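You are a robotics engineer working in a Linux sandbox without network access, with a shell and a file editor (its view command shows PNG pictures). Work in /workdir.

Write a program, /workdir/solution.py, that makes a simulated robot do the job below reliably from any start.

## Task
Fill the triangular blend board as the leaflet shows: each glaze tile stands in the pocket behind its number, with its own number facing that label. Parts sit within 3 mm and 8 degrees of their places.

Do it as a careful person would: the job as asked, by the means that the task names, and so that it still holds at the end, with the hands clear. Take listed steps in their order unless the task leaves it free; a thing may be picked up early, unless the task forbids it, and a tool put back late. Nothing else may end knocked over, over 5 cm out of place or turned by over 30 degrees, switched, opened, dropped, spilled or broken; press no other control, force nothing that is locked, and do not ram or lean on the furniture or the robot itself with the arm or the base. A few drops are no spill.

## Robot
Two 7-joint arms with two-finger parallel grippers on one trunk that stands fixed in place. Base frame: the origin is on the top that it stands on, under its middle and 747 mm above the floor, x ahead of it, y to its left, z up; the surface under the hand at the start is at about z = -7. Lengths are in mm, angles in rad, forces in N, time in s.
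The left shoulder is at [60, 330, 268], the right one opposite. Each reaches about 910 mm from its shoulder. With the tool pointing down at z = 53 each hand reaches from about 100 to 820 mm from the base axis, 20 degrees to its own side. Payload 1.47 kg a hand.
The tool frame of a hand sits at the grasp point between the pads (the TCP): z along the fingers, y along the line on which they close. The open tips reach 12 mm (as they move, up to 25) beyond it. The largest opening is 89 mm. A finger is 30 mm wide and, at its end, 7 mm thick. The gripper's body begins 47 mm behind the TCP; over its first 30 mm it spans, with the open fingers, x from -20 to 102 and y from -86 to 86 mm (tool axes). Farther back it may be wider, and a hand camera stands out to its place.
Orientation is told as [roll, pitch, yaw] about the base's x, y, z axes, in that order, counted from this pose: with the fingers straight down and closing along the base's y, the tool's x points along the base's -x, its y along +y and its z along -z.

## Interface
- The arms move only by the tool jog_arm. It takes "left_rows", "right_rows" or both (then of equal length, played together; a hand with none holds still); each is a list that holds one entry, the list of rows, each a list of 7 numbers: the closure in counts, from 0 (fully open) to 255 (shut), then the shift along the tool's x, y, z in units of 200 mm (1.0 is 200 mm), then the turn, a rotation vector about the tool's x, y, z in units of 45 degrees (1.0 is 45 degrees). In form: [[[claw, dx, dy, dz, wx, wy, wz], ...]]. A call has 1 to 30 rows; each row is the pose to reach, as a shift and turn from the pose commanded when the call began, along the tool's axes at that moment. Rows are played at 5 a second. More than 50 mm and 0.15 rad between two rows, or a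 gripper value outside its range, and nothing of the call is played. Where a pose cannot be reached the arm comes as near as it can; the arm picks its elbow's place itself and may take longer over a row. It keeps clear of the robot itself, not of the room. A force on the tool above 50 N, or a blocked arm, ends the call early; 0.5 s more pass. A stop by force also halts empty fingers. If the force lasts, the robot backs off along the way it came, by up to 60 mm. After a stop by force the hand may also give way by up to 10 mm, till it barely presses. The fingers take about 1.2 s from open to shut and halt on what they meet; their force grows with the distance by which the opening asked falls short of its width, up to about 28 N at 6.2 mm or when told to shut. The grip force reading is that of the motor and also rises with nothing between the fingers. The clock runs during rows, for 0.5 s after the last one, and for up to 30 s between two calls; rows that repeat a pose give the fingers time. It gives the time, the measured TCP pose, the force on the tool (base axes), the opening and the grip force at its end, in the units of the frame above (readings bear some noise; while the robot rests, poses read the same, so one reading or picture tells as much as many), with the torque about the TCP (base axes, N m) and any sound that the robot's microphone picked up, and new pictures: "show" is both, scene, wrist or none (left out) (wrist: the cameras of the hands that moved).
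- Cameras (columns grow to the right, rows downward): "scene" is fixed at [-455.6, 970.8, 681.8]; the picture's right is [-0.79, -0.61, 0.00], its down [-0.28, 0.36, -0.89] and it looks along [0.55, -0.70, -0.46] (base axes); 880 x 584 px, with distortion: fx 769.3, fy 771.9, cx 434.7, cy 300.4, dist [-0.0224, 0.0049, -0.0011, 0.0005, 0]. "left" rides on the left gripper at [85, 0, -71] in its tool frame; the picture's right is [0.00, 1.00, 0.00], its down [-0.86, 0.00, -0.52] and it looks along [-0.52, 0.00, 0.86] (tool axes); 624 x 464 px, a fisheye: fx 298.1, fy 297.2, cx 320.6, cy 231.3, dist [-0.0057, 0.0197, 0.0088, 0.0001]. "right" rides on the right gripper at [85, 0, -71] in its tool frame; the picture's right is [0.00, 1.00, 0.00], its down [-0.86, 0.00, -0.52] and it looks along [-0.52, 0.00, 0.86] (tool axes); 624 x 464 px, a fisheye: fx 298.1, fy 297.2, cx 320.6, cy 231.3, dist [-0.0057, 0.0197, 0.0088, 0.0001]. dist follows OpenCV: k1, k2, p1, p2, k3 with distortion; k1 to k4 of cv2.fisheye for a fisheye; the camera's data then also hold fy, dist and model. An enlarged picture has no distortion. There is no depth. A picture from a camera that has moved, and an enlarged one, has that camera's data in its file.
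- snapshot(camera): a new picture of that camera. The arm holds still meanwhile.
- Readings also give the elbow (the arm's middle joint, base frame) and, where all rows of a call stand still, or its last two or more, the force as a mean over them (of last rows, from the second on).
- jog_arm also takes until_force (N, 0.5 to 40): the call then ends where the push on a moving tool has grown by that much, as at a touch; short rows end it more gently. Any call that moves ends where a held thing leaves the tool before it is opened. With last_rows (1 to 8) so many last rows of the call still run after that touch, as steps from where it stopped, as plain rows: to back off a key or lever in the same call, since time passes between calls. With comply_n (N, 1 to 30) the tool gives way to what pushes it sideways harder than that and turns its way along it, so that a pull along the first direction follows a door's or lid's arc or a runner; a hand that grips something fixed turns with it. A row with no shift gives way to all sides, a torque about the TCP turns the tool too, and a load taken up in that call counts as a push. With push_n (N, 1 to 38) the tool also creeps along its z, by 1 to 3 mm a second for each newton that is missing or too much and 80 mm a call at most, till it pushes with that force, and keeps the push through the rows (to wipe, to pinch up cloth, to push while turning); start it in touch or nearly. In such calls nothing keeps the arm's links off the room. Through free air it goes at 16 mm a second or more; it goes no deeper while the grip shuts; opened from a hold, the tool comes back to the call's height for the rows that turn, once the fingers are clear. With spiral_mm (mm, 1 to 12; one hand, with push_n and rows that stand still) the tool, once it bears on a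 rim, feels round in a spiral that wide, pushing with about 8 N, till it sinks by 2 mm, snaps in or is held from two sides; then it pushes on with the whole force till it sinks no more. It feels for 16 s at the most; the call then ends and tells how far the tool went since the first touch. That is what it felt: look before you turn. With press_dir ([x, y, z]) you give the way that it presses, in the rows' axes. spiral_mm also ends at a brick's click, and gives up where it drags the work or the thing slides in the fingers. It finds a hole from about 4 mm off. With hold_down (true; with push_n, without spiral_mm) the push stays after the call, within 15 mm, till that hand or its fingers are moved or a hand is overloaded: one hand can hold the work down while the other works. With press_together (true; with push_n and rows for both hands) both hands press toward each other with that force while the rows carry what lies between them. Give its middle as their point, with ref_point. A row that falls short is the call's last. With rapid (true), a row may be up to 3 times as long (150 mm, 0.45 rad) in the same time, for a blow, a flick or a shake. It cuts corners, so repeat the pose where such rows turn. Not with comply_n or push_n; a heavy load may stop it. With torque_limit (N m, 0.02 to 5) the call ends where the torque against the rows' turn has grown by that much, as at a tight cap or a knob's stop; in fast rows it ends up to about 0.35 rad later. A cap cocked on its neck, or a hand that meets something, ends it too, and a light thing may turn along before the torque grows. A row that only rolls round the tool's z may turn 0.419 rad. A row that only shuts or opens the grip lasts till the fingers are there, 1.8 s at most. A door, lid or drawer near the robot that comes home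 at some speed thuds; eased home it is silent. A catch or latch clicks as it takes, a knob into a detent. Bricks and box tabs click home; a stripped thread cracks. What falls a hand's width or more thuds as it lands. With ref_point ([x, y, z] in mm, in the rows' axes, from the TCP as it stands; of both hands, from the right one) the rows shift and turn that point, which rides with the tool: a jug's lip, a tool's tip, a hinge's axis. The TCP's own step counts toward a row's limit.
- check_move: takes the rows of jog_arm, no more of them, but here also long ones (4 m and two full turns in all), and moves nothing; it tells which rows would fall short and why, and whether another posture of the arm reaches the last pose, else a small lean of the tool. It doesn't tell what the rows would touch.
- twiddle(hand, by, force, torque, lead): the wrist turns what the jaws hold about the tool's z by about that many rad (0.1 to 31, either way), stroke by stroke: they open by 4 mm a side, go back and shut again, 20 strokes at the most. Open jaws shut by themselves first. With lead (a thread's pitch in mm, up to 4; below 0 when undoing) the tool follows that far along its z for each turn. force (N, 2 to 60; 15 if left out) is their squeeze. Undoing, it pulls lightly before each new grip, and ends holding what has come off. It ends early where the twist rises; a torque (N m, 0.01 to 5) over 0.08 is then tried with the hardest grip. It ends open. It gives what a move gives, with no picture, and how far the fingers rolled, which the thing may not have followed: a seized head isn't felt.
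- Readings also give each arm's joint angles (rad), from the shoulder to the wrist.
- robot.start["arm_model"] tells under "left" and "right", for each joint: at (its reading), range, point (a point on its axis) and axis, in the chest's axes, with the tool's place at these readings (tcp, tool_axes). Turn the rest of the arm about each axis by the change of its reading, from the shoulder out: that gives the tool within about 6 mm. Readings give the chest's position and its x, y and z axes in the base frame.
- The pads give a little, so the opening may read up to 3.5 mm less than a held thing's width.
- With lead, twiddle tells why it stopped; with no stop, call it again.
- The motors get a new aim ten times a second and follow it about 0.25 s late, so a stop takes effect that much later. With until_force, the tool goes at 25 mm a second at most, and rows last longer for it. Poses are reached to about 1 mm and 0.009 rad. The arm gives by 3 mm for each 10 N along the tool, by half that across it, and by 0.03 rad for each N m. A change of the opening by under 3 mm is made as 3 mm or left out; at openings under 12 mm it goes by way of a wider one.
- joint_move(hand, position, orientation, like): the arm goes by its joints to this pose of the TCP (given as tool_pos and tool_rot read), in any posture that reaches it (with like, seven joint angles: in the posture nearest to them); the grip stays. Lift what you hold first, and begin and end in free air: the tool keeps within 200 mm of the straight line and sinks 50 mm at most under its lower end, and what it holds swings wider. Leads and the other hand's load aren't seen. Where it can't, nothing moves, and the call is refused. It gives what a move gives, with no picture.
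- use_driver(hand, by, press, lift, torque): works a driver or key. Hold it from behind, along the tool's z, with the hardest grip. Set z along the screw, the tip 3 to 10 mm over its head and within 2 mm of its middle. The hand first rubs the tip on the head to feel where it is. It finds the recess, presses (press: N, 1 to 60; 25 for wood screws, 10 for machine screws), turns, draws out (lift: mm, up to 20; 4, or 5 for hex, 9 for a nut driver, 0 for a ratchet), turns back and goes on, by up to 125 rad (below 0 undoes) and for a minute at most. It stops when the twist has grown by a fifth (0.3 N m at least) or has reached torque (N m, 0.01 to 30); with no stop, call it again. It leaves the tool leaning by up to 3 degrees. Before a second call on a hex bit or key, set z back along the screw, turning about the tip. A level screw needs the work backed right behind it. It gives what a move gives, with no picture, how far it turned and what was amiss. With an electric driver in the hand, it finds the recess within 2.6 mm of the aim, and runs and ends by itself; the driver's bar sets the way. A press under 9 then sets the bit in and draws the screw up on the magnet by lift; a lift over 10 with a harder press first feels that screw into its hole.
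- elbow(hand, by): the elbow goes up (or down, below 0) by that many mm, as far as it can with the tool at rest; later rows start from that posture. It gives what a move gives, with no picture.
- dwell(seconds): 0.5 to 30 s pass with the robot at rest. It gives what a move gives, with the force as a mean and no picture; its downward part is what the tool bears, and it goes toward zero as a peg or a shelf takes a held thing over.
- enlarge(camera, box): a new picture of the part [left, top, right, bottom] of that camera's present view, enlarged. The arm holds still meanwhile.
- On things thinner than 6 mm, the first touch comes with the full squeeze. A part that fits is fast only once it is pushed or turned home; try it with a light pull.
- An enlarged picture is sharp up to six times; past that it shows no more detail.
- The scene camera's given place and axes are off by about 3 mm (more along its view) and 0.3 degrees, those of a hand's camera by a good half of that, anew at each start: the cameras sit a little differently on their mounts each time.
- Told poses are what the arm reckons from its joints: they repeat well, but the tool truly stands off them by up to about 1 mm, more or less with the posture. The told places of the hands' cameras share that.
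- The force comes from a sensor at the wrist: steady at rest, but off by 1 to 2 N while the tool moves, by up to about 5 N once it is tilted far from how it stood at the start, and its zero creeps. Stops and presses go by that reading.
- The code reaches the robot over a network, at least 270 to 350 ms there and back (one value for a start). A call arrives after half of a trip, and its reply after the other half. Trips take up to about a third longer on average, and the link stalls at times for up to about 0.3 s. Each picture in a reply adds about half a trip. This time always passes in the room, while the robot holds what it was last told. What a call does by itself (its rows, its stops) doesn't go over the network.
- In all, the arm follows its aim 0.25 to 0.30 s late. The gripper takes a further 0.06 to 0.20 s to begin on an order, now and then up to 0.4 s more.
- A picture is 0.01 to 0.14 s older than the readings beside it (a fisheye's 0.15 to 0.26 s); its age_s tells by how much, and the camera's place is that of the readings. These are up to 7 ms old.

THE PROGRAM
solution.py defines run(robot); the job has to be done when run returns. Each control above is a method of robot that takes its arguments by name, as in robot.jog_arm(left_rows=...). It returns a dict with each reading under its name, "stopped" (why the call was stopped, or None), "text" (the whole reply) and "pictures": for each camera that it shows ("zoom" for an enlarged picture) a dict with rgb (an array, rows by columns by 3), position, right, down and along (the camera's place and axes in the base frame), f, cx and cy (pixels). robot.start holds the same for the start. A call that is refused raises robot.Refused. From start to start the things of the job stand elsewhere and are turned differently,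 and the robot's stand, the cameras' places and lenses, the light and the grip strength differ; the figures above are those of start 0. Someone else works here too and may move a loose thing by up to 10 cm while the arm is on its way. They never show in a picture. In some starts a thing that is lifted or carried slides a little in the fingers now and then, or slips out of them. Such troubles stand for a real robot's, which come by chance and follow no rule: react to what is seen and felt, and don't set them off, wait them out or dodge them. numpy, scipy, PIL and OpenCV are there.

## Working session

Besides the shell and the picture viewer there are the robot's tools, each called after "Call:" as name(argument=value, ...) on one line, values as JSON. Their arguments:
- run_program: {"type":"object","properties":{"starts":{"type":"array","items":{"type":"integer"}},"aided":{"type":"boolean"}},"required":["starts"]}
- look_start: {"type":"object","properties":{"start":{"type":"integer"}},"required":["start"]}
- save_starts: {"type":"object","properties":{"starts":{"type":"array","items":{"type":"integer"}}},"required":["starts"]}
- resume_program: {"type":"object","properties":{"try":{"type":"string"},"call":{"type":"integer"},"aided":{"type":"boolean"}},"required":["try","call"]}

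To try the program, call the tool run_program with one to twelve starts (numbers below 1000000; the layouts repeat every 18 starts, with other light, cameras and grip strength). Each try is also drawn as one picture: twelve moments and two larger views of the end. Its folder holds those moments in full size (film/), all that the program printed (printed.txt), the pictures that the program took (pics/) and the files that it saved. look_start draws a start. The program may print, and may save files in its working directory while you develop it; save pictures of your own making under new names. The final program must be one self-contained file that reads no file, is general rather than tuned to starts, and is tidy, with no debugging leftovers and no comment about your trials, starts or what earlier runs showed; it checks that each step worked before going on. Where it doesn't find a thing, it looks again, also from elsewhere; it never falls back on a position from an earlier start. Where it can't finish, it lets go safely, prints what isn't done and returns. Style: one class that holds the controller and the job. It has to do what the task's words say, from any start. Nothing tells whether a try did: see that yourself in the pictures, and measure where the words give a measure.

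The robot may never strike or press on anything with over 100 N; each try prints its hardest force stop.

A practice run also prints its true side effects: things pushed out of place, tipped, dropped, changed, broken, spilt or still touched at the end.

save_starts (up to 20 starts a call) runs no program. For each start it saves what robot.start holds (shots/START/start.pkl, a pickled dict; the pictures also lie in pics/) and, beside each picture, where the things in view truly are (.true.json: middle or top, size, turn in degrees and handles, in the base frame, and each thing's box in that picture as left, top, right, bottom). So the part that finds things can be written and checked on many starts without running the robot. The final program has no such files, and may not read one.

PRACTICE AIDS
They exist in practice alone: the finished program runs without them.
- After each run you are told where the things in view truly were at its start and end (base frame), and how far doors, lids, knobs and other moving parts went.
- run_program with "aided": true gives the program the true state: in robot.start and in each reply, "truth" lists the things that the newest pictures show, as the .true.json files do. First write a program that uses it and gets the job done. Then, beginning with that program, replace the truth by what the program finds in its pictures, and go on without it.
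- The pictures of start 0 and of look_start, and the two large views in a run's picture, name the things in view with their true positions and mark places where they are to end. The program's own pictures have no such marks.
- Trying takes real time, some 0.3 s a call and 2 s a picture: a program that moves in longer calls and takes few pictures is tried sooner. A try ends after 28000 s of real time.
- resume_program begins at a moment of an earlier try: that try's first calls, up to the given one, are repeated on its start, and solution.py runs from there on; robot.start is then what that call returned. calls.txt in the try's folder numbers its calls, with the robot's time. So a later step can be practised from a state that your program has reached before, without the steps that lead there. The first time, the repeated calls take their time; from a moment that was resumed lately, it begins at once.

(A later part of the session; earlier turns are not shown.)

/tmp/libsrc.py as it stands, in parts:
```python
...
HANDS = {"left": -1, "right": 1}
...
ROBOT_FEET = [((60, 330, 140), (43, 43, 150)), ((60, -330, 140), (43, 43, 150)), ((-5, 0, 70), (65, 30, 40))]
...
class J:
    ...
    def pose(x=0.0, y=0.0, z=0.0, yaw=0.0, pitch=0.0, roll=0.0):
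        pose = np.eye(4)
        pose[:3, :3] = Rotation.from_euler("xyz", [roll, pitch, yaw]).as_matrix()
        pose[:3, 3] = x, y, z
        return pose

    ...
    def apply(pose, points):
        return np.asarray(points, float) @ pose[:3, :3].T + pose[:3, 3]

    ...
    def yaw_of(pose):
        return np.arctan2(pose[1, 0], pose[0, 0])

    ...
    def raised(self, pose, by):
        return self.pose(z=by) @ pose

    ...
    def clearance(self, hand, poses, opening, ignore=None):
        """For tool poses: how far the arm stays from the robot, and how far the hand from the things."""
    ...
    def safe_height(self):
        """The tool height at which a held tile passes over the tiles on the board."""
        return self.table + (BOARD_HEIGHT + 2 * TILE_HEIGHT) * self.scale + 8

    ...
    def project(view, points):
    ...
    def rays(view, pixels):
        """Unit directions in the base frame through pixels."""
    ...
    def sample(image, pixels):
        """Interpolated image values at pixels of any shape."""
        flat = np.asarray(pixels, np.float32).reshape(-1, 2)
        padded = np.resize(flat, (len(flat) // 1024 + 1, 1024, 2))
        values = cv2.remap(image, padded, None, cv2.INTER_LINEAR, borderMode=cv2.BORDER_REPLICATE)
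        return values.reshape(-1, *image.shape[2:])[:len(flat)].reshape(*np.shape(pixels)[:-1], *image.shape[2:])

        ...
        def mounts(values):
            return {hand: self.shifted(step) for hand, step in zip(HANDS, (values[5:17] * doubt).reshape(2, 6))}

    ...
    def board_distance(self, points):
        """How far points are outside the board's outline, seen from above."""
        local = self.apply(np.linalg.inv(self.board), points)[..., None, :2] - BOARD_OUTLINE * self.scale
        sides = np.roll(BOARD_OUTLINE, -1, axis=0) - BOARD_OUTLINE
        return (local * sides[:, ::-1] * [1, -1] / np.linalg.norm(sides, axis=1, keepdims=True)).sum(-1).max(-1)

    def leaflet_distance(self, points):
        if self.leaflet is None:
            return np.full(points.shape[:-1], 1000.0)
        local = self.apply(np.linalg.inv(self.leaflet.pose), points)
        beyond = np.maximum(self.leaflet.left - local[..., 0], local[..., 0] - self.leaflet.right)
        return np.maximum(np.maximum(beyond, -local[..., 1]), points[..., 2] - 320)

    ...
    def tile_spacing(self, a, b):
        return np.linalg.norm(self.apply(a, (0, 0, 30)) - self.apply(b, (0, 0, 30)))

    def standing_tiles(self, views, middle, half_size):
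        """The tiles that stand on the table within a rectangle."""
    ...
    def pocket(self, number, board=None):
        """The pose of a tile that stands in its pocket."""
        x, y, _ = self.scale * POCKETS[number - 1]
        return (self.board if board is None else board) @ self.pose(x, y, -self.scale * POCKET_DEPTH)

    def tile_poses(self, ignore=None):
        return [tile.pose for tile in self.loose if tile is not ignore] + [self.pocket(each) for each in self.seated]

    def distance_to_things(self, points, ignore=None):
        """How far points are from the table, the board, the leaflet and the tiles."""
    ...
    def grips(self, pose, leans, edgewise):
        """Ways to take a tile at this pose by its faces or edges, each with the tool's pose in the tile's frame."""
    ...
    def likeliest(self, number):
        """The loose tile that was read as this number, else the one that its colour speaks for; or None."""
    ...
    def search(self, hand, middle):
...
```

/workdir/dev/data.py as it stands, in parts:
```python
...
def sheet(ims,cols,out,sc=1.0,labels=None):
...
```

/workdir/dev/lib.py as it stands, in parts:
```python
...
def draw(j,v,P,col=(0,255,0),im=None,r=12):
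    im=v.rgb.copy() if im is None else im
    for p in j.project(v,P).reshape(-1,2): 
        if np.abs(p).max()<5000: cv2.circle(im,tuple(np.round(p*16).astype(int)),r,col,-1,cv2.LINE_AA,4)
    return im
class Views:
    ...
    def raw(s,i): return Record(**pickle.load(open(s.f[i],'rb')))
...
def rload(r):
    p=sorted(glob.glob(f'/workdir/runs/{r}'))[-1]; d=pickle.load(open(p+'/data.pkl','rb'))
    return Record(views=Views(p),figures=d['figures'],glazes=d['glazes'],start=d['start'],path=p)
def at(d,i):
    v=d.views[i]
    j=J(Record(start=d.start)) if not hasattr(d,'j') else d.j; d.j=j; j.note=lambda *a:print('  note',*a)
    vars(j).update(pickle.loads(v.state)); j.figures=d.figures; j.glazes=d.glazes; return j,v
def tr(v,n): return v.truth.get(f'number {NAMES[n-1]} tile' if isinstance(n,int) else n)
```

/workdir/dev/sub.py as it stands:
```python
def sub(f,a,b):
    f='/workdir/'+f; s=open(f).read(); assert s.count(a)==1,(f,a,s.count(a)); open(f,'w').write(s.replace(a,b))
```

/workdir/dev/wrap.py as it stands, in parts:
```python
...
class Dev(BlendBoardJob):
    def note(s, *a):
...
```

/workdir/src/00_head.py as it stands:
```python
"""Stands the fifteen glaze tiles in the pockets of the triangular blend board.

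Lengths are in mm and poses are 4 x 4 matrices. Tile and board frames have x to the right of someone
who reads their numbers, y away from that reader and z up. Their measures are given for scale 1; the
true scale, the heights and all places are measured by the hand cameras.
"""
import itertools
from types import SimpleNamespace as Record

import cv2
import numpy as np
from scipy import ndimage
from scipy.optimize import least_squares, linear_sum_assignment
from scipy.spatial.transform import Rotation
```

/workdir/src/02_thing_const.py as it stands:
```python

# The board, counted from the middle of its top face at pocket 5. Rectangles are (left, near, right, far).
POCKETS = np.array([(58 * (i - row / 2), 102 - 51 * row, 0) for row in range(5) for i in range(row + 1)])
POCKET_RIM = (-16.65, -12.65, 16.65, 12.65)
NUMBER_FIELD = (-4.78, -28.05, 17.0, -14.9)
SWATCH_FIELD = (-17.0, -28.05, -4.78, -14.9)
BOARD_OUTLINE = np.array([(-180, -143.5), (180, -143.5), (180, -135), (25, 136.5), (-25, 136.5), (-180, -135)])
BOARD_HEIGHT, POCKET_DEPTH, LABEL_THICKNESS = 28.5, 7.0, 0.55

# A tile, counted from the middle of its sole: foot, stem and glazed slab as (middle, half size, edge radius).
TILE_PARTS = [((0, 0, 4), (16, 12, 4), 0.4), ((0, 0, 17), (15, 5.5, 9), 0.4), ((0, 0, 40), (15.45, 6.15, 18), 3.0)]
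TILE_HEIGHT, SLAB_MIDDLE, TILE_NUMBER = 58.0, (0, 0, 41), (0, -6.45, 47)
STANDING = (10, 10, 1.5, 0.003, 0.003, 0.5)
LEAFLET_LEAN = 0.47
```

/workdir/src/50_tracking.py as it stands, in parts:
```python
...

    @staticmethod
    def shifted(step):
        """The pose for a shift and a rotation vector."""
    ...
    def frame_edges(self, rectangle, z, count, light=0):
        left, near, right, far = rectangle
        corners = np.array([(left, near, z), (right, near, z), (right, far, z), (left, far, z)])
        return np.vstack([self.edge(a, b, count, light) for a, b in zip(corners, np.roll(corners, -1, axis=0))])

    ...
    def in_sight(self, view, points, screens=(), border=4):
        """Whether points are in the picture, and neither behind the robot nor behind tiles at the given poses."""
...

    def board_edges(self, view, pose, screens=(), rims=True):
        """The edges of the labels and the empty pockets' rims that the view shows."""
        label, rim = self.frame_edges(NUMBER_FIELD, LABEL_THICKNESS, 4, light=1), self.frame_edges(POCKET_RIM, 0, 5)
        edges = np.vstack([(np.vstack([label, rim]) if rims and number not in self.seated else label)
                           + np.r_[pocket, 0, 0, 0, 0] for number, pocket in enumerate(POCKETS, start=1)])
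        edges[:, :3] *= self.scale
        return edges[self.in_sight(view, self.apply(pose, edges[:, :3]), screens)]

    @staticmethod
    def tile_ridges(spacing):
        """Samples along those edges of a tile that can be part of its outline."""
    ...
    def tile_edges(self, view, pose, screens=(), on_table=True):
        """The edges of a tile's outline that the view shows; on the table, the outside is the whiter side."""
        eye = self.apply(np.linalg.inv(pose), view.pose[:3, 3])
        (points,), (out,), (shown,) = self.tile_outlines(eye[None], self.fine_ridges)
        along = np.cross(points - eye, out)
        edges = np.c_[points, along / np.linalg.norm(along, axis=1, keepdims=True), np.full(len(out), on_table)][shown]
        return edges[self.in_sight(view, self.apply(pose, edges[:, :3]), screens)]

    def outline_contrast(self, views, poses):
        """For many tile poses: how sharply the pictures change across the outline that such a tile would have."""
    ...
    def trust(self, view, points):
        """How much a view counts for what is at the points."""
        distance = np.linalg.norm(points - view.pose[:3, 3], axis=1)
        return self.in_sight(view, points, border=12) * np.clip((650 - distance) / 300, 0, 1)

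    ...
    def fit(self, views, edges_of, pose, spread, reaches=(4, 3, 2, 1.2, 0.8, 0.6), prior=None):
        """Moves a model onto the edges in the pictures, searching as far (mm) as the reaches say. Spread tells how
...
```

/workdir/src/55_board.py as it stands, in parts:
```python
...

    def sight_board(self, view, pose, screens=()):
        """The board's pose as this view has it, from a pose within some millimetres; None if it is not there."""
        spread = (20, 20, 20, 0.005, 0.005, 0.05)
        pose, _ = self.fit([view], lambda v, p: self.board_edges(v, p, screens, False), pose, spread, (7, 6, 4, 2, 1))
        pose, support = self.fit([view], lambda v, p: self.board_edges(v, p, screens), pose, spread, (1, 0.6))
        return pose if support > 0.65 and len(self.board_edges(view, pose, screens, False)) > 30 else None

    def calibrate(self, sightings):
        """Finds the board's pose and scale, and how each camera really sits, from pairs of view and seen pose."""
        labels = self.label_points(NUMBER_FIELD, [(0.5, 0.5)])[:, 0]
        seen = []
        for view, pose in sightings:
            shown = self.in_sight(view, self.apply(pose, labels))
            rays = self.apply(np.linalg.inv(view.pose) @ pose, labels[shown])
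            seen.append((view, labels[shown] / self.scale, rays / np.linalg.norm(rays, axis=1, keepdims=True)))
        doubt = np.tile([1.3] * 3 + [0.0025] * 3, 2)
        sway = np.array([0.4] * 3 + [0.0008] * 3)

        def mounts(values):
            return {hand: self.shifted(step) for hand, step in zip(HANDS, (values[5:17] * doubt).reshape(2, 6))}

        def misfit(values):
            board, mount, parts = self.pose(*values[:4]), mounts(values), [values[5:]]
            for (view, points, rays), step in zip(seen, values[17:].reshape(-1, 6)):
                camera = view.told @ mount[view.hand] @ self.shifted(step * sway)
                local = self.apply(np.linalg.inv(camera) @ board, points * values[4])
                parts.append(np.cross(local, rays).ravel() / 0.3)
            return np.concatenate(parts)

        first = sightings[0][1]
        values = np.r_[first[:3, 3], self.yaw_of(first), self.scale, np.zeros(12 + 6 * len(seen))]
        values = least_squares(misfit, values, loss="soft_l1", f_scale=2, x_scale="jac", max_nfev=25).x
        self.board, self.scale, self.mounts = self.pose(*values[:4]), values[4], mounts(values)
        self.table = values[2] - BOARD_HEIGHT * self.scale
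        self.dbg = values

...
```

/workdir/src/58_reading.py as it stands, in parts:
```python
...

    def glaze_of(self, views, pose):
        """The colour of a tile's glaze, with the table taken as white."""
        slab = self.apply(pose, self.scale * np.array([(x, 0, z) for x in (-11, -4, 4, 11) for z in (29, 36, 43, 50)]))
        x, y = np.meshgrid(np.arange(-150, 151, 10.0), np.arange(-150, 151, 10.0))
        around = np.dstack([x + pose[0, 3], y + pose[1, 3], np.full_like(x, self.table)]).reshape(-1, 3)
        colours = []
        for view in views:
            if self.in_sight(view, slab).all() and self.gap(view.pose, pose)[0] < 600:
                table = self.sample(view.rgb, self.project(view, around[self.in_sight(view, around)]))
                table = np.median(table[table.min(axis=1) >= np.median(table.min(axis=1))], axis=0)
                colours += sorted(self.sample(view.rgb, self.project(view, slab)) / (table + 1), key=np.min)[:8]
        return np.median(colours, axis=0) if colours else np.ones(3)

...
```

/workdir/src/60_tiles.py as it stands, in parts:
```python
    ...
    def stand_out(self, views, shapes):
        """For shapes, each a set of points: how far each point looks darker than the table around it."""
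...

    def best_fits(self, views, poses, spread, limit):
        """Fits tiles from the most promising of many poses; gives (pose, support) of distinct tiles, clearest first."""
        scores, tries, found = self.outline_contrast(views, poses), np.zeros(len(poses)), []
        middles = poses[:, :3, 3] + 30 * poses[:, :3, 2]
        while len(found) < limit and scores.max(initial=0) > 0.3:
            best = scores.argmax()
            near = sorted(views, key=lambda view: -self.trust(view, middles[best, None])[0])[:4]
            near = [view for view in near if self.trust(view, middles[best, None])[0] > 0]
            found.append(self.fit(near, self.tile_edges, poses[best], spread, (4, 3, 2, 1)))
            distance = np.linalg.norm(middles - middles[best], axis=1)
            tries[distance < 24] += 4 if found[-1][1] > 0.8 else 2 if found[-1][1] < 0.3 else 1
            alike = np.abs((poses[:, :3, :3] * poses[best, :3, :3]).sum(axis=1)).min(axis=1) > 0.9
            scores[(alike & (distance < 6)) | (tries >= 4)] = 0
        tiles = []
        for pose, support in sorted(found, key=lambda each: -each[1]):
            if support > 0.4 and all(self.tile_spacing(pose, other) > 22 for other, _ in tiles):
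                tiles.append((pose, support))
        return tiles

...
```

View /tmp/s.png

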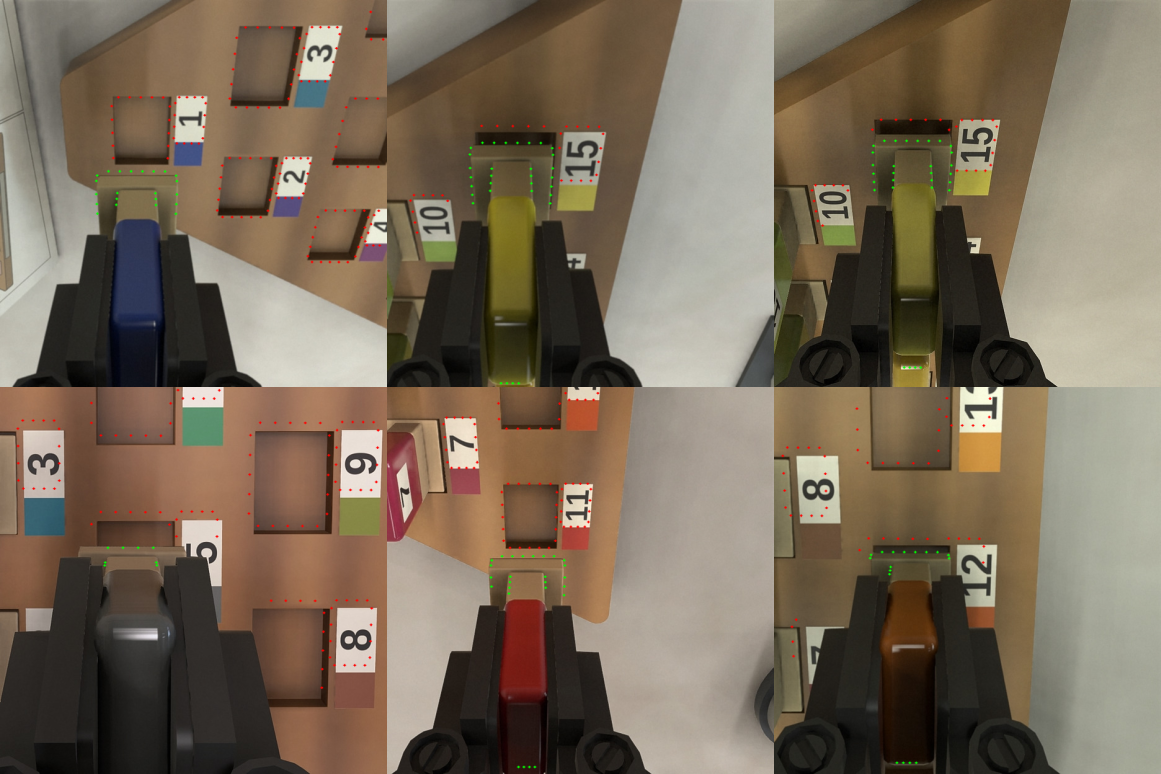

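```bash
cd /workdir && cat > /tmp/a.py <<'EOF'
import sys,re; sys.path.insert(0,'/workdir/dev')
from lib import *
for s in (1,9,2,7,13):
    d=rload(f'012_start{s}'); last=None; seen=[]
    for l in open(d.path+'/log.txt'):
        m=re.search(r'view (\d+)',l)
        if m: last=int(m[1])
        m=re.search(r'plan (\d+) (\d+) False',l)
        if m and seen.count(m[1])<2 and last+1<len(d.views):
            seen.append(m[1]); n=int(m[1]); j,v=at(d,last+1); t=[t for t in j.loose if t.number==n]
            if not t: continue
            t=t[0]; G=j.grips(t.pose,(0,.15,-.15,.3,-.3,.45,-.45),False); best=[]
            for h in HANDS:
                for g in G:
                    r=[]
                    for e in (t.pose,j.pocket(n)):
                        P=e@g.tool; A=P.copy(); A[2,3]=j.safe_height(); a,b=j.clearance(h,[P,j.raised(P,30),A],g.opening,t); r+=[a.min(),b.min()]
                    best.append((min(r[0]-4,2*(r[1]-3),r[2]-4,2*(r[3]-3)),h[0],g.name[1:],np.round(r)))
            best.sort(key=lambda x:-x[0]); near=sorted((round(j.tile_spacing(o.pose,t.pose)),round(float(o.support),2)) for o in j.loose if o is not t)[:1]
            print(s,n,t.pose[:2,3].round(),round(np.degrees(j.yaw_of(t.pose))),*best[0][1:],'near',near,'board',round(float(j.board_distance(t.pose[:3,3]))),'leaf',round(float(j.leaflet_distance(t.pose[:3,3]))))
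EOF
python3 /tmp/a.py; sed -n '/t657/,/t852/p' runs/012_start3/log.txt | cut -c1-250 | awk 'NR<=12'
```

```text
1 2 [112. -58.] -136 l (-1, 0.45) [ 1.  2. 69. 18.] near [(51, 0.52)] board 121 leaf 382
1 4 [128.  59.] -83 l (1, -0.15) [  5.  -7. 120.  15.] near [(27, 0.43)] board 101 leaf 372
1 9 [376. 502.] -92 l (1, 0) [125.  -4.  91.  12.] near [(12, 0.42)] board 127 leaf 166
1 9 [180. -30.] -97 l (1, 0.15) [20. -4. 71. 10.] near [(27, 0.46)] board 87 leaf 323
1 10 [355. -87.] -100 r (1, 0) [133.   2. 183.  12.] near [(45, 0.61)] board 173 leaf 165
1 13 [517. 550.] -117 l (1, -0.15) [182.  -4.  74.  10.] near [(19, 0.68)] board 248 leaf 219
9 3 [448. 261.] -83 l (1, -0.45) [136.  -2. 111.   5.] near [(34, 0.54)] board 116 leaf 97
9 4 [ 280. -174.] -104 r (-1, 0) [50. -2. 50. 11.] near [(14, 0.74)] board 61 leaf 259
9 5 [165. 367.] -71 r (-1, -0.45) [-21.  15. 105.   5.] near [(52, 0.44)] board 149 leaf 348
9 7 [120. 223.] -108 r (-1, 0) [ 8.  2. 42. 11.] near [(43, 0.4)] board 114 leaf 392
9 8 [480. 326.] -52 l (1, -0.15) [79. -6. 67.  9.] near [(28, 0.7)] board 188 leaf 67
9 11 [ 463. -161.] 168 l (1, 0) [186.  -7.  60.  11.] near [(23, 0.51)] board 147 leaf 96
9 15 [180.  30.] -84 l (1, 0.45) [ 5. -0. 16. 15.] near [(37, 0.51)] board 71 leaf 343
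2 2 [ 159. -208.] -56 l (-1, -0.45) [ 14.  -4. 177.   5.] near [(34, 0.46)] board 101 leaf 343
2 2 [182.  30.] -92 l (1, 0) [26. -7. 75. 11.] near [(25, 0.41)] board 67 leaf 344
2 5 [180. -30.] -92 r (-1, -0.15) [28. -4. 58.  9.] near [(34, 0.4)] board 66 leaf 341
7 5 [203. 375.] -89 r (-1, -0.45) [-17.  14.  76.   6.] near [(68, 0.96)] board 79 leaf 358
7 8 [480. 354.] -95 l (-1, -0.15) [123.  -6. 123.  10.] near [(36, 0.68)] board 189 leaf 111
7 8 [150.  59.] -97 l (1, 0) [28. -7. 73. 13.] near [(24, 0.41)] board 61 leaf 352
13 7 [ 87. -42.] -112 l (1, 0.45) [-4. 23. 15.  5.] near [(165, 0.87)] board 81 leaf 349
13 7 [152.  30.] -93 l (1, 0) [11. -7. 25. 11.] near [(25, 0.41)] board 109 leaf 293
13 14 [  79. -481.] -133 l (1, 0) [-100.   25.   -9.   11.] near [(237, 0.42)] board 76 leaf 344
13 15 [ 337. -485.] -93 l (1, 0) [-100.   -3.  -40.   11.] near [(524, 0.6)] board 132 leaf 114
13 15 [241.   1.] -92 l (-1, 0.45) [88. 24. -6.  5.] near [(135, 0.6)] board 107 leaf 213
[384 t657]   view 76 verify left
[384 t657] verify 0.68 [-2.81 -0.68  1.49] 0.09 [-0.04 -0.76 -0.23] TRUE [-0.3, -0.6, -0.9, 0, 0]
[384 t657] NOT DONE 10
[395 t686]   view 77 inspect right
[396 t686]   view 78 inspect right
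[396 t686] plan 11 11 False right 0 1 0.0 [ 429.52 -198.99   -5.98]
[401 t695]   view 79 pick right
[401 t695] pregrasp 1.0 [ 0.72  0.74 -0.82]
[404 t701] grasp 32.0 [-0.3, -0.1, 0.2] [ 0.53 -0.62  0.28]
[422 t738]   view 80 inspect left
[423 t738]   view 81 inspect left
[423 t738] plan 11 11 True left 1 -1 0.15 [149.85  30.01  -6.06]
```

```bash
cd /workdir && sed -i 's/^STANDING = .*/STANDING = (10, 10, 0.3, 0.003, 0.003, 0.5)/' src/02_thing_const.py && cat > /tmp/a.py <<'EOF'
import sys,re; sys.path.insert(0,'/workdir/dev')
from lib import *
from multiprocessing import Pool
def f(s):
    d=rload(f'012_start{s}'); T=[];F=[];S=[[],[]]
    def judge(j,v,found,T,F):
        tru=np.array([t['centre'][:2] for n in range(1,16) if (t:=tr(v,n))])
        for p,sup in found: (T if np.linalg.norm(tru-p[:2,3],axis=1).min()<6 else F).append(round(float(sup),2))
    j,v=at(d,18); V=[d.views[i] for i in range(18) if d.views.raw(i).kind=='survey']
    for w in V: w.pose=w.told@j.mounts[w.hand]
    found=j.standing_tiles(V,(310,0),(330,700)); judge(j,v,found,*S)
    out=f'{s} survey true {len(S[0])} {sorted(S[0])[:3]} false {[(p[:2,3].round().tolist(),round(float(x),2)) for p,x in found[15:18]]}'
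    for i in range(18,len(d.views)):
        r=d.views.raw(i)
        if r.kind=='inspect' and r.fisheye is not None and len(T)<45:
            j,v=at(d,i); nxt=d.views[i+1]; c=j.rays(nxt,[312,312]); m=nxt.pose[:3,3]+c*(30-nxt.pose[2,3])/c[2]
            judge(j,v,j.standing_tiles([v],m[:2],(120,120)),T,F)
    return out+f'\n   wide true {len(T)} {sorted(T)[:6]} false {len(F)} {sorted(F)[-6:]}'
for o in Pool(2).map(f,(1,3,9,2,7,13)): print(o)
d=rload('012_start3'); j,v=at(d,76); t=j.likeliest(10); print(t.pose[:3,3],t.support,[(t.pose[:2,3].round().tolist(),round(float(t.support),2)) for t in j.loose])
EOF
time python3 /tmp/a.py; grep -A14 "plan 12 12 False left 0 1 0.6" runs/012_start3/log.txt | cut -c1-280 | awk 'NR==1||NR==2||NR==5||NR==6||NR==9||NR==10||NR==13||NR==14'
```

```text
1 survey true 15 [0.79, 0.85, 0.86] false [([309.0, -685.0], 0.43), ([287.0, -700.0], 0.42)]
   wide true 46 [0.52, 0.75, 0.78, 0.78, 0.79, 0.8] false 20 [0.62, 0.65, 0.65, 0.69, 0.7, 0.77]
3 survey true 15 [0.77, 0.78, 0.78] false [([600.0, -564.0], 0.45), ([557.0, -571.0], 0.43)]
   wide true 46 [0.66, 0.71, 0.73, 0.75, 0.75, 0.76] false 36 [0.56, 0.57, 0.6, 0.63, 0.64, 0.68]
9 survey true 15 [0.74, 0.87, 0.87] false [([586.0, -556.0], 0.5), ([636.0, -542.0], 0.46), ([538.0, -561.0], 0.42)]
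   wide true 46 [0.54, 0.79, 0.8, 0.8, 0.8, 0.81] false 22 [0.54, 0.55, 0.55, 0.56, 0.7, 0.84]
2 survey true 15 [0.86, 0.88, 0.9] false [([531.0, -588.0], 0.54), ([296.0, 698.0], 0.53), ([557.0, 692.0], 0.5)]
   wide true 45 [0.64, 0.67, 0.82, 0.84, 0.86, 0.86] false 27 [0.55, 0.56, 0.57, 0.58, 0.62, 0.77]
7 survey true 15 [0.82, 0.84, 0.86] false [([516.0, -576.0], 0.52), ([578.0, -576.0], 0.47), ([5.0, 275.0], 0.42)]
   wide true 43 [0.5, 0.54, 0.61, 0.64, 0.68, 0.7] false 21 [0.55, 0.58, 0.59, 0.6, 0.67, 0.67]
13 survey true 15 [0.71, 0.72, 0.77] false []
   wide true 45 [0.68, 0.7, 0.71, 0.74, 0.8, 0.82] false 19 [0.52, 0.53, 0.54, 0.59, 0.63, 0.63]
[ 477.89 -177.88   -8.67] 0.880184331797235 [([212.0, -289.0], 0.98), ([456.0, 442.0], 0.9), ([339.0, -151.0], 0.89), ([478.0, -178.0], 0.88), ([430.0, -199.0], 1.0), ([101.0, 420.0], 0.95), ([557.0, -571.0], 0.45), ([460.0, -197.0], 0.49), ([327.0, -163.0], 0.48), ([128.0, 370.0], 0.55), ([127.0, 278.0], 0.42), ([-3.0, 276.0], 0.45)]
[449 t776] plan 12 12 False left 0 1 0.6 [101.4  420.15  -7.65]
[450 t776] SHORT left hand would fall short: row 28, 29, 30 (row 28: the arm would meet the robot's body; short by 4.0 mm and 0.017 rad; no clear posture reaches the last pose from here)
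[452 t776] detour left [ 99.37 423.98  93.17]
[456 t784] SHORT left hand would fall short: row 26, 27, 28 (row 26: the arm would meet the robot's body; short by 8.0 mm and 0.035 rad; no clear posture reaches the last pose from here)
[458 t784] detour left [ 99.37 423.98  93.17]
[460 t791] SHORT left hand would fall short: row 3, 4, 5, 6, 7, 8, 9 (row 3: the arm would meet the robot's body; short by 20.0 mm and 0.0 rad; no clear posture reaches the last pose from here)
[462 t791] pick failed None
[465 t799]   view 88 inspect left
real	0m33.250s
user	0m55.374s
sys	0m0.780s
```

```bash
cd /workdir && cat > /tmp/a.py <<'EOF'
import sys,re; sys.path.insert(0,'/workdir/dev')
from lib import *
def vec(s): return np.array([float(x) for x in s.replace(',',' ').split()])
for s in (1,3,9,2,7,13):
    out=[]
    for l in open(f'/workdir/runs/012_start{s}/log.txt'):
        m=re.search(r'plan (\d+) .* (\S+) \[(.*)\]',l)
        if m: z=vec(m[3])[2]; n=m[1]
        m=re.search(r'pregrasp \S+ \[(.*)\]',l)
        if m: z+=vec(m[1])[2]
        m=re.search(r'aim.*TRUE \[(.*)\] (\d+)',l)
        if m: out.append((int(n),*(vec(m[1])+[0,0,z]),int(m[2])))
    o=np.array(out); o[:,3]-=np.median(o[:,3]); print(s,'mean',o[:,1:4].mean(0),'sd',o[:,1:4].std(0)); print(o[(np.abs(o[:,1:4]).max(1)>1.8)|(o[:,4]>1)])
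EOF
python3 /tmp/a.py; for s in 7 9; do grep -B7 -A1 "left the tool" runs/012_start$s/log.txt | cut -c1-150; done
```

```text
1 mean [-0.7   0.15  0.06] sd [0.75 0.39 0.49]
[[15.   -2.4   0.1   0.45  0.  ]
 [15.   -2.5   0.6  -0.15  0.  ]
 [15.   -1.9   0.2   0.    0.  ]]
3 mean [ 0.26  0.03 -0.  ] sd [0.69 0.41 0.66]
[]
9 mean [ 0.23 -0.25 -0.18] sd [0.58 0.33 1.1 ]
[[14.    0.2   0.   -1.86  1.  ]
 [15.   -0.7  -0.7  -3.88  1.  ]
 [15.   -0.2  -0.4  -3.98  1.  ]]
2 mean [ 0.5  -0.35  0.08] sd [0.89 0.44 0.81]
[[ 2.    2.1  -1.1  -0.46  1.  ]
 [ 2.    1.9  -0.7  -0.05  0.  ]
 [ 4.    2.   -0.3   0.6   0.  ]
 [ 7.    2.   -0.7  -0.21  1.  ]
 [ 7.    1.9  -0.2  -0.21  1.  ]]
7 mean [-0.31  0.04 -0.3 ] sd [0.71 0.43 0.99]
[[12.    0.8   0.6  -3.11  1.  ]
 [12.    1.    0.2  -3.21  1.  ]
 [13.    0.7   0.1  -2.49  1.  ]
 [13.    0.9   0.1  -2.69  0.  ]]
13 mean [0.36 0.06 0.11] sd [0.81 0.35 0.67]
[[ 4.   -2.   -0.5  -0.25  0.  ]]
[763 t1390] board again [366.3   87.65  29.51]
[767 t1402]   view 149 inspect right
[768 t1402]   view 150 inspect right
[768 t1402] plan 15 15 True right 1 -1 -0.15 [148.51 -30.37   0.55]
[775 t1421]   view 151 pick right
[775 t1421] pregrasp 0.89 [ 0.    1.13 -1.28]
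[778 t1428] grasp 12.2 [-0.3, 0.5, 0.6] [ 0.07 -0.21 -0.47]
[780 t1428] STOP jog_arm stopped in row 3 (right hand): the held thing left the tool; the commanded pose is now the measured one [149.8, -31.9, 158.0]
[780 t1430] pick failed stopped in row 3 (right hand): the held thing left the tool; the commanded pose is now the measured one
[780 t1430] DROPPED [149.8 -31.9 158. ]
[527 t960] grasp 28.9 [0.3, -0.2, 0.3] [0.6  0.13 0.88]
[538 t980]   view 100 inspect left
[539 t980]   view 101 inspect left
[539 t980] plan 11 11 True left 1 -1 0.15 [180.88 -31.59   0.33]
[543 t984]   view 102 pick left
[543 t984] pregrasp 0.93 [-0.02  0.02 -0.43]
[546 t991] grasp 11.2 [0.1, -0.1, 0.1] [-0.13 -0.39 -0.21]
[548 t991] STOP jog_arm stopped in row 3 (left hand): the held thing left the tool; the commanded pose is now the measured one [180.7, -30.9, 143.8]
[548 t993] pick failed stopped in row 3 (left hand): the held thing left the tool; the commanded pose is now the measured one
[548 t993] DROPPED [180.7 -30.9 143.8]
```

```bash
cd /workdir && cat > /tmp/ed.py <<'EOF'
import sys; sys.path.insert(0,'/workdir/dev')
from sub import sub
def cut(f,a,b,new):
    f='/workdir/'+f; s=open(f).read(); i=s.index(a); k=s.index(b,i) if b else len(s); open(f,'w').write(s[:i]+new+s[k:])
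# board
cut('src/50_tracking.py','    def board_edges(','    @staticmethod\n    def tile_ridges','''    def board_edges(self, view, pose, screens=(), rims=True):
        """The edges of the labels and the empty pockets' rims that the view shows."""
        label, rim = self.frame_edges(NUMBER_FIELD, LABEL_THICKNESS, 4, light=1), self.frame_edges(POCKET_RIM, 0, 5)
        edges = np.vstack([(np.vstack([label, rim]) if rims and number not in self.seated else label)
                           + np.r_[pocket, 0, 0, 0, 0] for number, pocket in enumerate(POCKETS, start=1)])
        edges[:, :3] *= self.scale
        screens = [*screens, *(self.pocket(number, pose) for number in self.seated)]
        return edges[self.in_sight(view, self.apply(pose, edges[:, :3]), screens)]

''')
cut('src/55_board.py','    def sight_board(','    def calibrate','''    def sight_board(self, view, pose, spread=(20, 20, 20, 0.005, 0.005, 0.05), screens=(), least=30):
        """The board's pose as this view has it, from a pose within some millimetres; None if it is not there."""
        rough, _ = self.fit([view], partial(self.board_edges, screens=screens, rims=False), pose, spread, (7, 6, 4, 2, 1))
        pose, support = self.fit([view], partial(self.board_edges, screens=screens), rough, spread, (1, 0.6), pose)
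        return pose if support > 0.65 and len(self.board_edges(view, pose, screens, rims=False)) > least else None

''')
sub('src/00_head.py','import itertools\n','import itertools\nfrom functools import partial\n')
cut('src/58_reading.py','    def glaze_of(',None,'''    def tints(self, view, points):
        """The colours that the view has at points, with the table around them taken as white."""
        x, y = np.meshgrid(*(middle + np.arange(-150, 151, 10.0) for middle in points.reshape(-1, 3).mean(axis=0)[:2]))
        around = np.dstack([x, y, np.full_like(x, self.table)])
        table = self.sample(view.rgb, self.project(view, around)).reshape(-1, 3)
        table = np.median(table[table.min(axis=1) >= np.percentile(table.min(axis=1), 65)], axis=0)
        return self.sample(view.rgb, self.project(view, points)) / (table + 1)

    def glaze_of(self, views, pose):
        """The colour of a tile's glaze."""
        slab = self.apply(pose, self.scale * np.array([(x, 0, z) for x in (-11, -4, 4, 11) for z in (29, 36, 43, 50)]))
        colours = [sorted(self.tints(view, slab), key=np.min)[:8] for view in views if self.trust(view, slab).min() > 0.15]
        return np.median(colours, axis=(0, 1)) if colours else np.ones(3)

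    @staticmethod
    def colour_gap(colours, glaze):
        """How unlike a glaze the colours are; hue counts most, since gloss and shade change the rest."""
        axes = np.array([(1, -1, 0), (0.5, 0.5, -1), (0.33, 0.33, 0.33)]).T
        seen, wanted = np.log(colours + 0.1) @ axes, np.log(glaze + 0.1) @ axes
        strength = np.clip(seen[..., :2] @ wanted[:2] / (wanted[:2] @ wanted[:2] + 1e-6), 0.7, 1.3)
        hue = np.linalg.norm(seen[..., :2] - np.multiply.outer(strength, wanted[:2]), axis=-1)
        return np.hypot(hue / 0.06, (seen[..., 2] - wanted[2]) / 0.17)

''')
cut('src/60_tiles.py','    def best_fits(',None,'''    def fit_tile(self, views, pose, spread, reaches=(4, 3, 2, 1, 0.6), screens=()):
        """Fits a tile to the views that show its place best; gives its pose and the share of edges that match."""
        trust = [self.trust(view, self.middle(pose)[None])[0] for view in views]
        views = [views[index] for index in np.argsort(trust)[-4:] if trust[index] > 0]
        screens = [other for other in screens if 15 < self.tile_spacing(pose, other) < 130]
        on_table = self.board_distance(self.middle(pose)) > 20
        return self.fit(views, partial(self.tile_edges, screens=screens, on_table=on_table), pose, spread, reaches)

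    def best_fits(self, views, poses, spread, limit, screens=()):
        """Fits tiles from the most promising of many poses; gives (pose, support) of distinct tiles, clearest first."""
        scores, tries, found = self.outline_contrast(views, poses), np.zeros(len(poses)), []
        while len(found) < limit and scores.max(initial=0) > 0.2:
            best = scores.argmax()
            found.append(self.fit_tile(views, poses[best], spread, screens=screens))
            distance = self.tile_spacing(poses, poses[best])
            tries[distance < 24] += 6 if found[-1][1] > 0.8 else 2 if found[-1][1] < 0.3 else 1
            alike = np.abs((poses[:, :3, :3] * poses[best, :3, :3]).sum(axis=1)).min(axis=1) > 0.9
            scores[(alike & (poses[:, :3, 2] @ poses[best, :3, 2] > 0) & (distance < 6)) | (tries >= 6)] = 0
        tiles = []
        self.dbg = found
        for pose, support in sorted(found, key=lambda each: -each[1]):
            if support > 0.58 and all(self.tile_spacing(pose, other) > 28 for other, _ in tiles):
                tiles.append((pose, support))
        return tiles

    @staticmethod
    def middle(poses):
        return poses[..., :3, 3] + 30 * poses[..., :3, 2]

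    def tile_spacing(self, a, b):
        return np.linalg.norm(self.middle(a) - self.middle(b), axis=-1)

    def standing_tiles(self, views, middle, half_size):
        """The tiles that stand on the table within a rectangle."""
        x, y = np.meshgrid(*(np.arange(m - h, m + h, 4.0) for m, h in zip(middle, half_size)))
        spots = np.dstack([x, y, np.full_like(x, self.table)]).reshape(-1, 3)
        spots = spots[(self.board_distance(spots) > 8) & self.in_work_area(spots)]
        axis = self.scale * np.array([(0, 0, 4), (0, 0, 20), (0, 0, 36), (0, 0, 52)])
        spots = spots[self.stand_out(views, spots[:, None] + axis).min(axis=1) > 0.55]
        poses = np.tile([self.pose(yaw=yaw) for yaw in np.arange(12) * np.pi / 12], (len(spots), 1, 1, 1))
        poses[:, :, :3, 3] = spots[:, None]
        return self.best_fits(views, poses.reshape(-1, 4, 4), STANDING, 6 + np.prod(half_size) / 2000)

    def in_work_area(self, points):
        robot = np.min([np.linalg.norm((points - middle)[..., :2], axis=-1) for middle, _ in ROBOT_FEET], axis=0)
        return (self.leaflet_distance(points) > 0) & (robot > 72)

    def glaze_spots(self, views, glaze, middle, half_size):
        """Points over a rectangle, away from the known tiles, where all views show the glaze; the likeliest first."""
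        steps = [np.arange(m - h, m + h, 5.0) for m, h in zip([*middle, self.table + 50], [*half_size, 47])]
        grid = np.stack(np.meshgrid(*steps), axis=-1)
        total, weights = np.zeros((2, *grid.shape[:3]))
        for view in views:
            weight = self.trust(view, grid)
            if weight.any():
                gap = self.colour_gap(self.tints(view, grid[weight > 0]), glaze)
                total[weight > 0] += weight[weight > 0] * np.minimum(gap, 8)
                weights += weight
        match = np.exp(-(total / np.maximum(weights, 1e-6) / 4) ** 2) * (weights > 0.5) * self.in_work_area(grid)
        match[match > 0.05] *= self.distance_to_things(grid[match > 0.05]) > 2
        match = ndimage.gaussian_filter(match, 1.5, mode="constant")
        peaks = (match == ndimage.maximum_filter(match, 7)) & (match > 0.08)
        return grid[peaks][np.argsort(-match[peaks])]

    def stray_tile(self, views, glaze, middle, half_size):
        """The pose of a tile with this glaze that lies or leans in any way over a rectangle; or None."""
        turns = [self.pose(yaw=yaw, pitch=tilt) @ self.pose(yaw=spin, z=-40 * self.scale)
                 for tilt in np.arange(0, 2.3, 0.32) for spin in np.arange(8) * np.pi / 8
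                 for yaw in np.linspace(0, 2 * np.pi, int(20 * np.sin(tilt)) + 1, endpoint=False)]
        shifts, found = np.array(list(itertools.product((-4, 0, 4), repeat=3))), []
        for spot in self.glaze_spots(views, glaze, middle, half_size)[:5]:
            poses = np.tile(turns, (len(shifts), 1, 1, 1))
            poses[:, :, :3, 3] += (spot + shifts)[:, None]
            found += [each for each in self.best_fits(views, poses.reshape(-1, 4, 4), ANY_WAY, 10, self.tile_poses())
                      if self.distance_to_things(self.middle(each[0])[None])[0] > 3]
            if any(support > 0.75 for _, support in found):
                break
        self.note("stray", [(pose[:3, 3].round(), pose[2, :3].round(2), round(support, 2)) for pose, support in found])
        return max(found, key=lambda each: each[1])[0] if found else None

''')
sub('src/50_tracking.py','np.linalg.norm(points - view.pose[:3, 3], axis=1)\n        return self.in_sight','np.linalg.norm(points - view.pose[:3, 3], axis=-1)\n        return self.in_sight')
sub('src/02_thing_const.py','LEAFLET_LEAN','ANY_WAY = (10, 10, 10, 0.3, 0.3, 0.3)\nLEAFLET_LEAN')
EOF
python3 /tmp/ed.py; cat >> dev/sub.py <<'EOF'
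def cut(f,a,b,new):
    f='/workdir/'+f; s=open(f).read(); i=s.index(a); k=s.index(b,i) if b else len(s); open(f,'w').write(s[:i]+new+s[k:])
EOF
cat > /tmp/a.py <<'EOF'
import sys,re; sys.path.insert(0,'/workdir/dev')
from lib import *
ims=[]
for s,n in ((9,11),(7,15)):
    d=rload(f'012_start{s}'); I=[i for i in range(len(d.views)) if d.views.raw(i).kind=='search']; V=[d.views[i] for i in I]; j,v=at(d,I[-1]); j.loose=[t for t in j.loose if t.support>.75]
    t=tr(v,n); t0=time.time(); print(t, j.glaze_spots(V,j.glazes[n],(160,-30),(150,150))[:4]); p=j.stray_tile(V,j.glazes[n],(160,-30),(150,150)); print(time.time()-t0,j.middle(p),[round(x[1],2) for x in j.dbg])
    ims+=[draw(j,w,j.apply(p,j.tile_edges(w,p)[:,:3])) for w in V]
sheet(ims,3,'/tmp/s.png',0.55)
EOF
python3 /tmp/a.py
```

```text
{'name': 'number eleven tile', 'centre': [139.0, -85.0, 7.0], 'size': [30.0, 23.0, 57.0], 'yaw': -40.0, 'tilt': 97, 'foot_top_z': [-7.0, 22.0]} [[140.   -90.    16.87]
 [285.    20.    56.87]
 [290.   -20.    51.87]
 [285.    60.    51.87]]
  note stray [(array([326.,  27.,  62.]), array([-0.96, -0.21, -0.21]), np.float64(0.83))]
5.325550317764282 [297.2   20.98  55.31] [np.float64(0.7), np.float64(0.55), np.float64(0.83), np.float64(0.31), np.float64(0.26), np.float64(0.25), np.float64(0.32)]
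{'name': 'number fifteen tile', 'centre': [151.0, -32.0, 28.0], 'size': [34.0, 25.0, 63.0], 'yaw': -53.0, 'tilt': 0, 'foot_top_z': [-3.0, 60.0]} [[150.   -30.    31.79]
 [240.    50.    81.79]
 [225.    15.    71.79]
 [225.    -5.    36.79]]
  note stray [(array([151., -32.,  -2.]), array([ 0., -0.,  1.]), np.float64(0.82))]
3.167609930038452 [151.   -31.81  28.41] [np.float64(0.82), np.float64(0.2), np.float64(0.25), np.float64(0.18), np.float64(0.16)]
```

View /tmp/s.png

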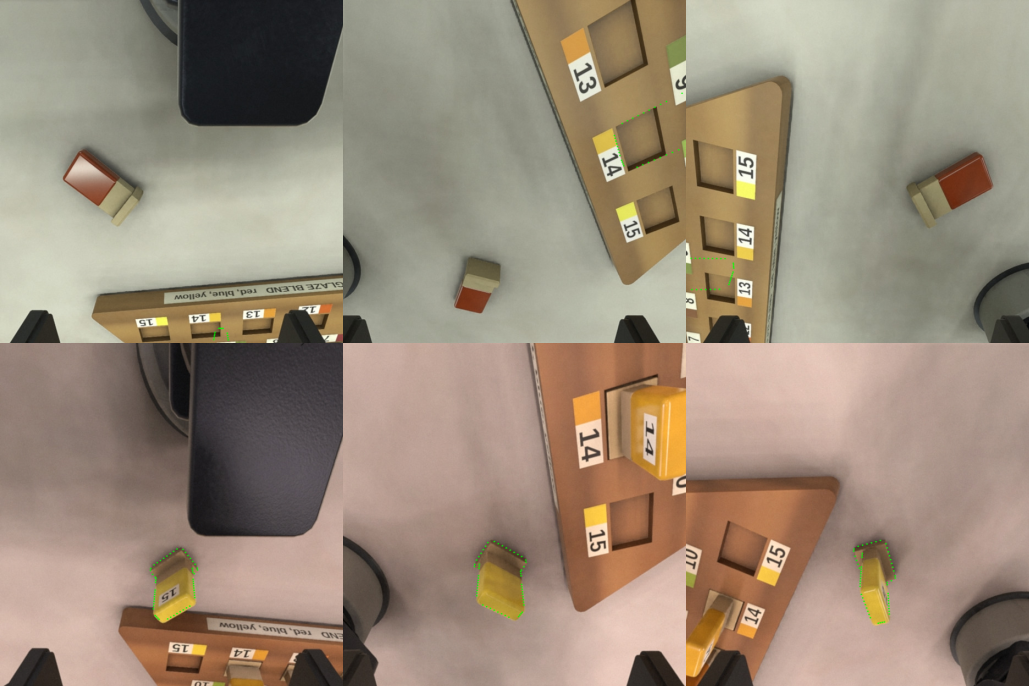

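```bash
cd /workdir && cat > /tmp/a.py <<'EOF'
import sys,re; sys.path.insert(0,'/workdir/dev')
from lib import *
ims=[]
for s,n in ((9,11),):
    d=rload(f'012_start{s}'); I=[i for i in range(len(d.views)) if d.views.raw(i).kind=='search']; V=[d.views[i] for i in I]; j,v=at(d,I[-1]); j.loose=[t for t in j.loose if t.support>.75]
    p=j.stray_tile(V,j.glazes[n],(140,-90),(40,40)); 
    for p,x in j.dbg: print(j.middle(p),p[2,:3],x)
    p=max(j.dbg,key=lambda x:x[1])[0]
    for w in V:
        c=j.project(w,j.middle(p)).astype(int); ims.append(cv2.resize(draw(j,w,j.apply(p,j.tile_edges(w,p)[:,:3]),r=6)[max(0,c[1]-90):c[1]+90,c[0]-90:c[0]+90],(400,400),interpolation=cv2.INTER_CUBIC))
sheet(ims,3,'/tmp/s.png',1)
EOF
python3 /tmp/a.py
```

```text
  note stray []
[ 99.22 -67.49  93.53] [ 0.45  0.62 -0.64] 0.3125
[ 98.85 -68.81  92.87] [ 0.77  0.29 -0.57] 0.3968253968253968
[107.2  -72.04  81.39] [-0.54  0.75  0.38] 0.30526315789473685
[109.31 -57.51  90.28] [-0.77  0.2  -0.61] 0.23655913978494625
[111.11 -65.92  73.8 ] [-0.03  0.61  0.79] 0.3157894736842105
[112.33 -79.55  58.65] [-0.21  0.19  0.96] 0.2621359223300971
[113.37 -70.31  72.2 ] [0.18 0.3  0.94] 0.2897196261682243
```

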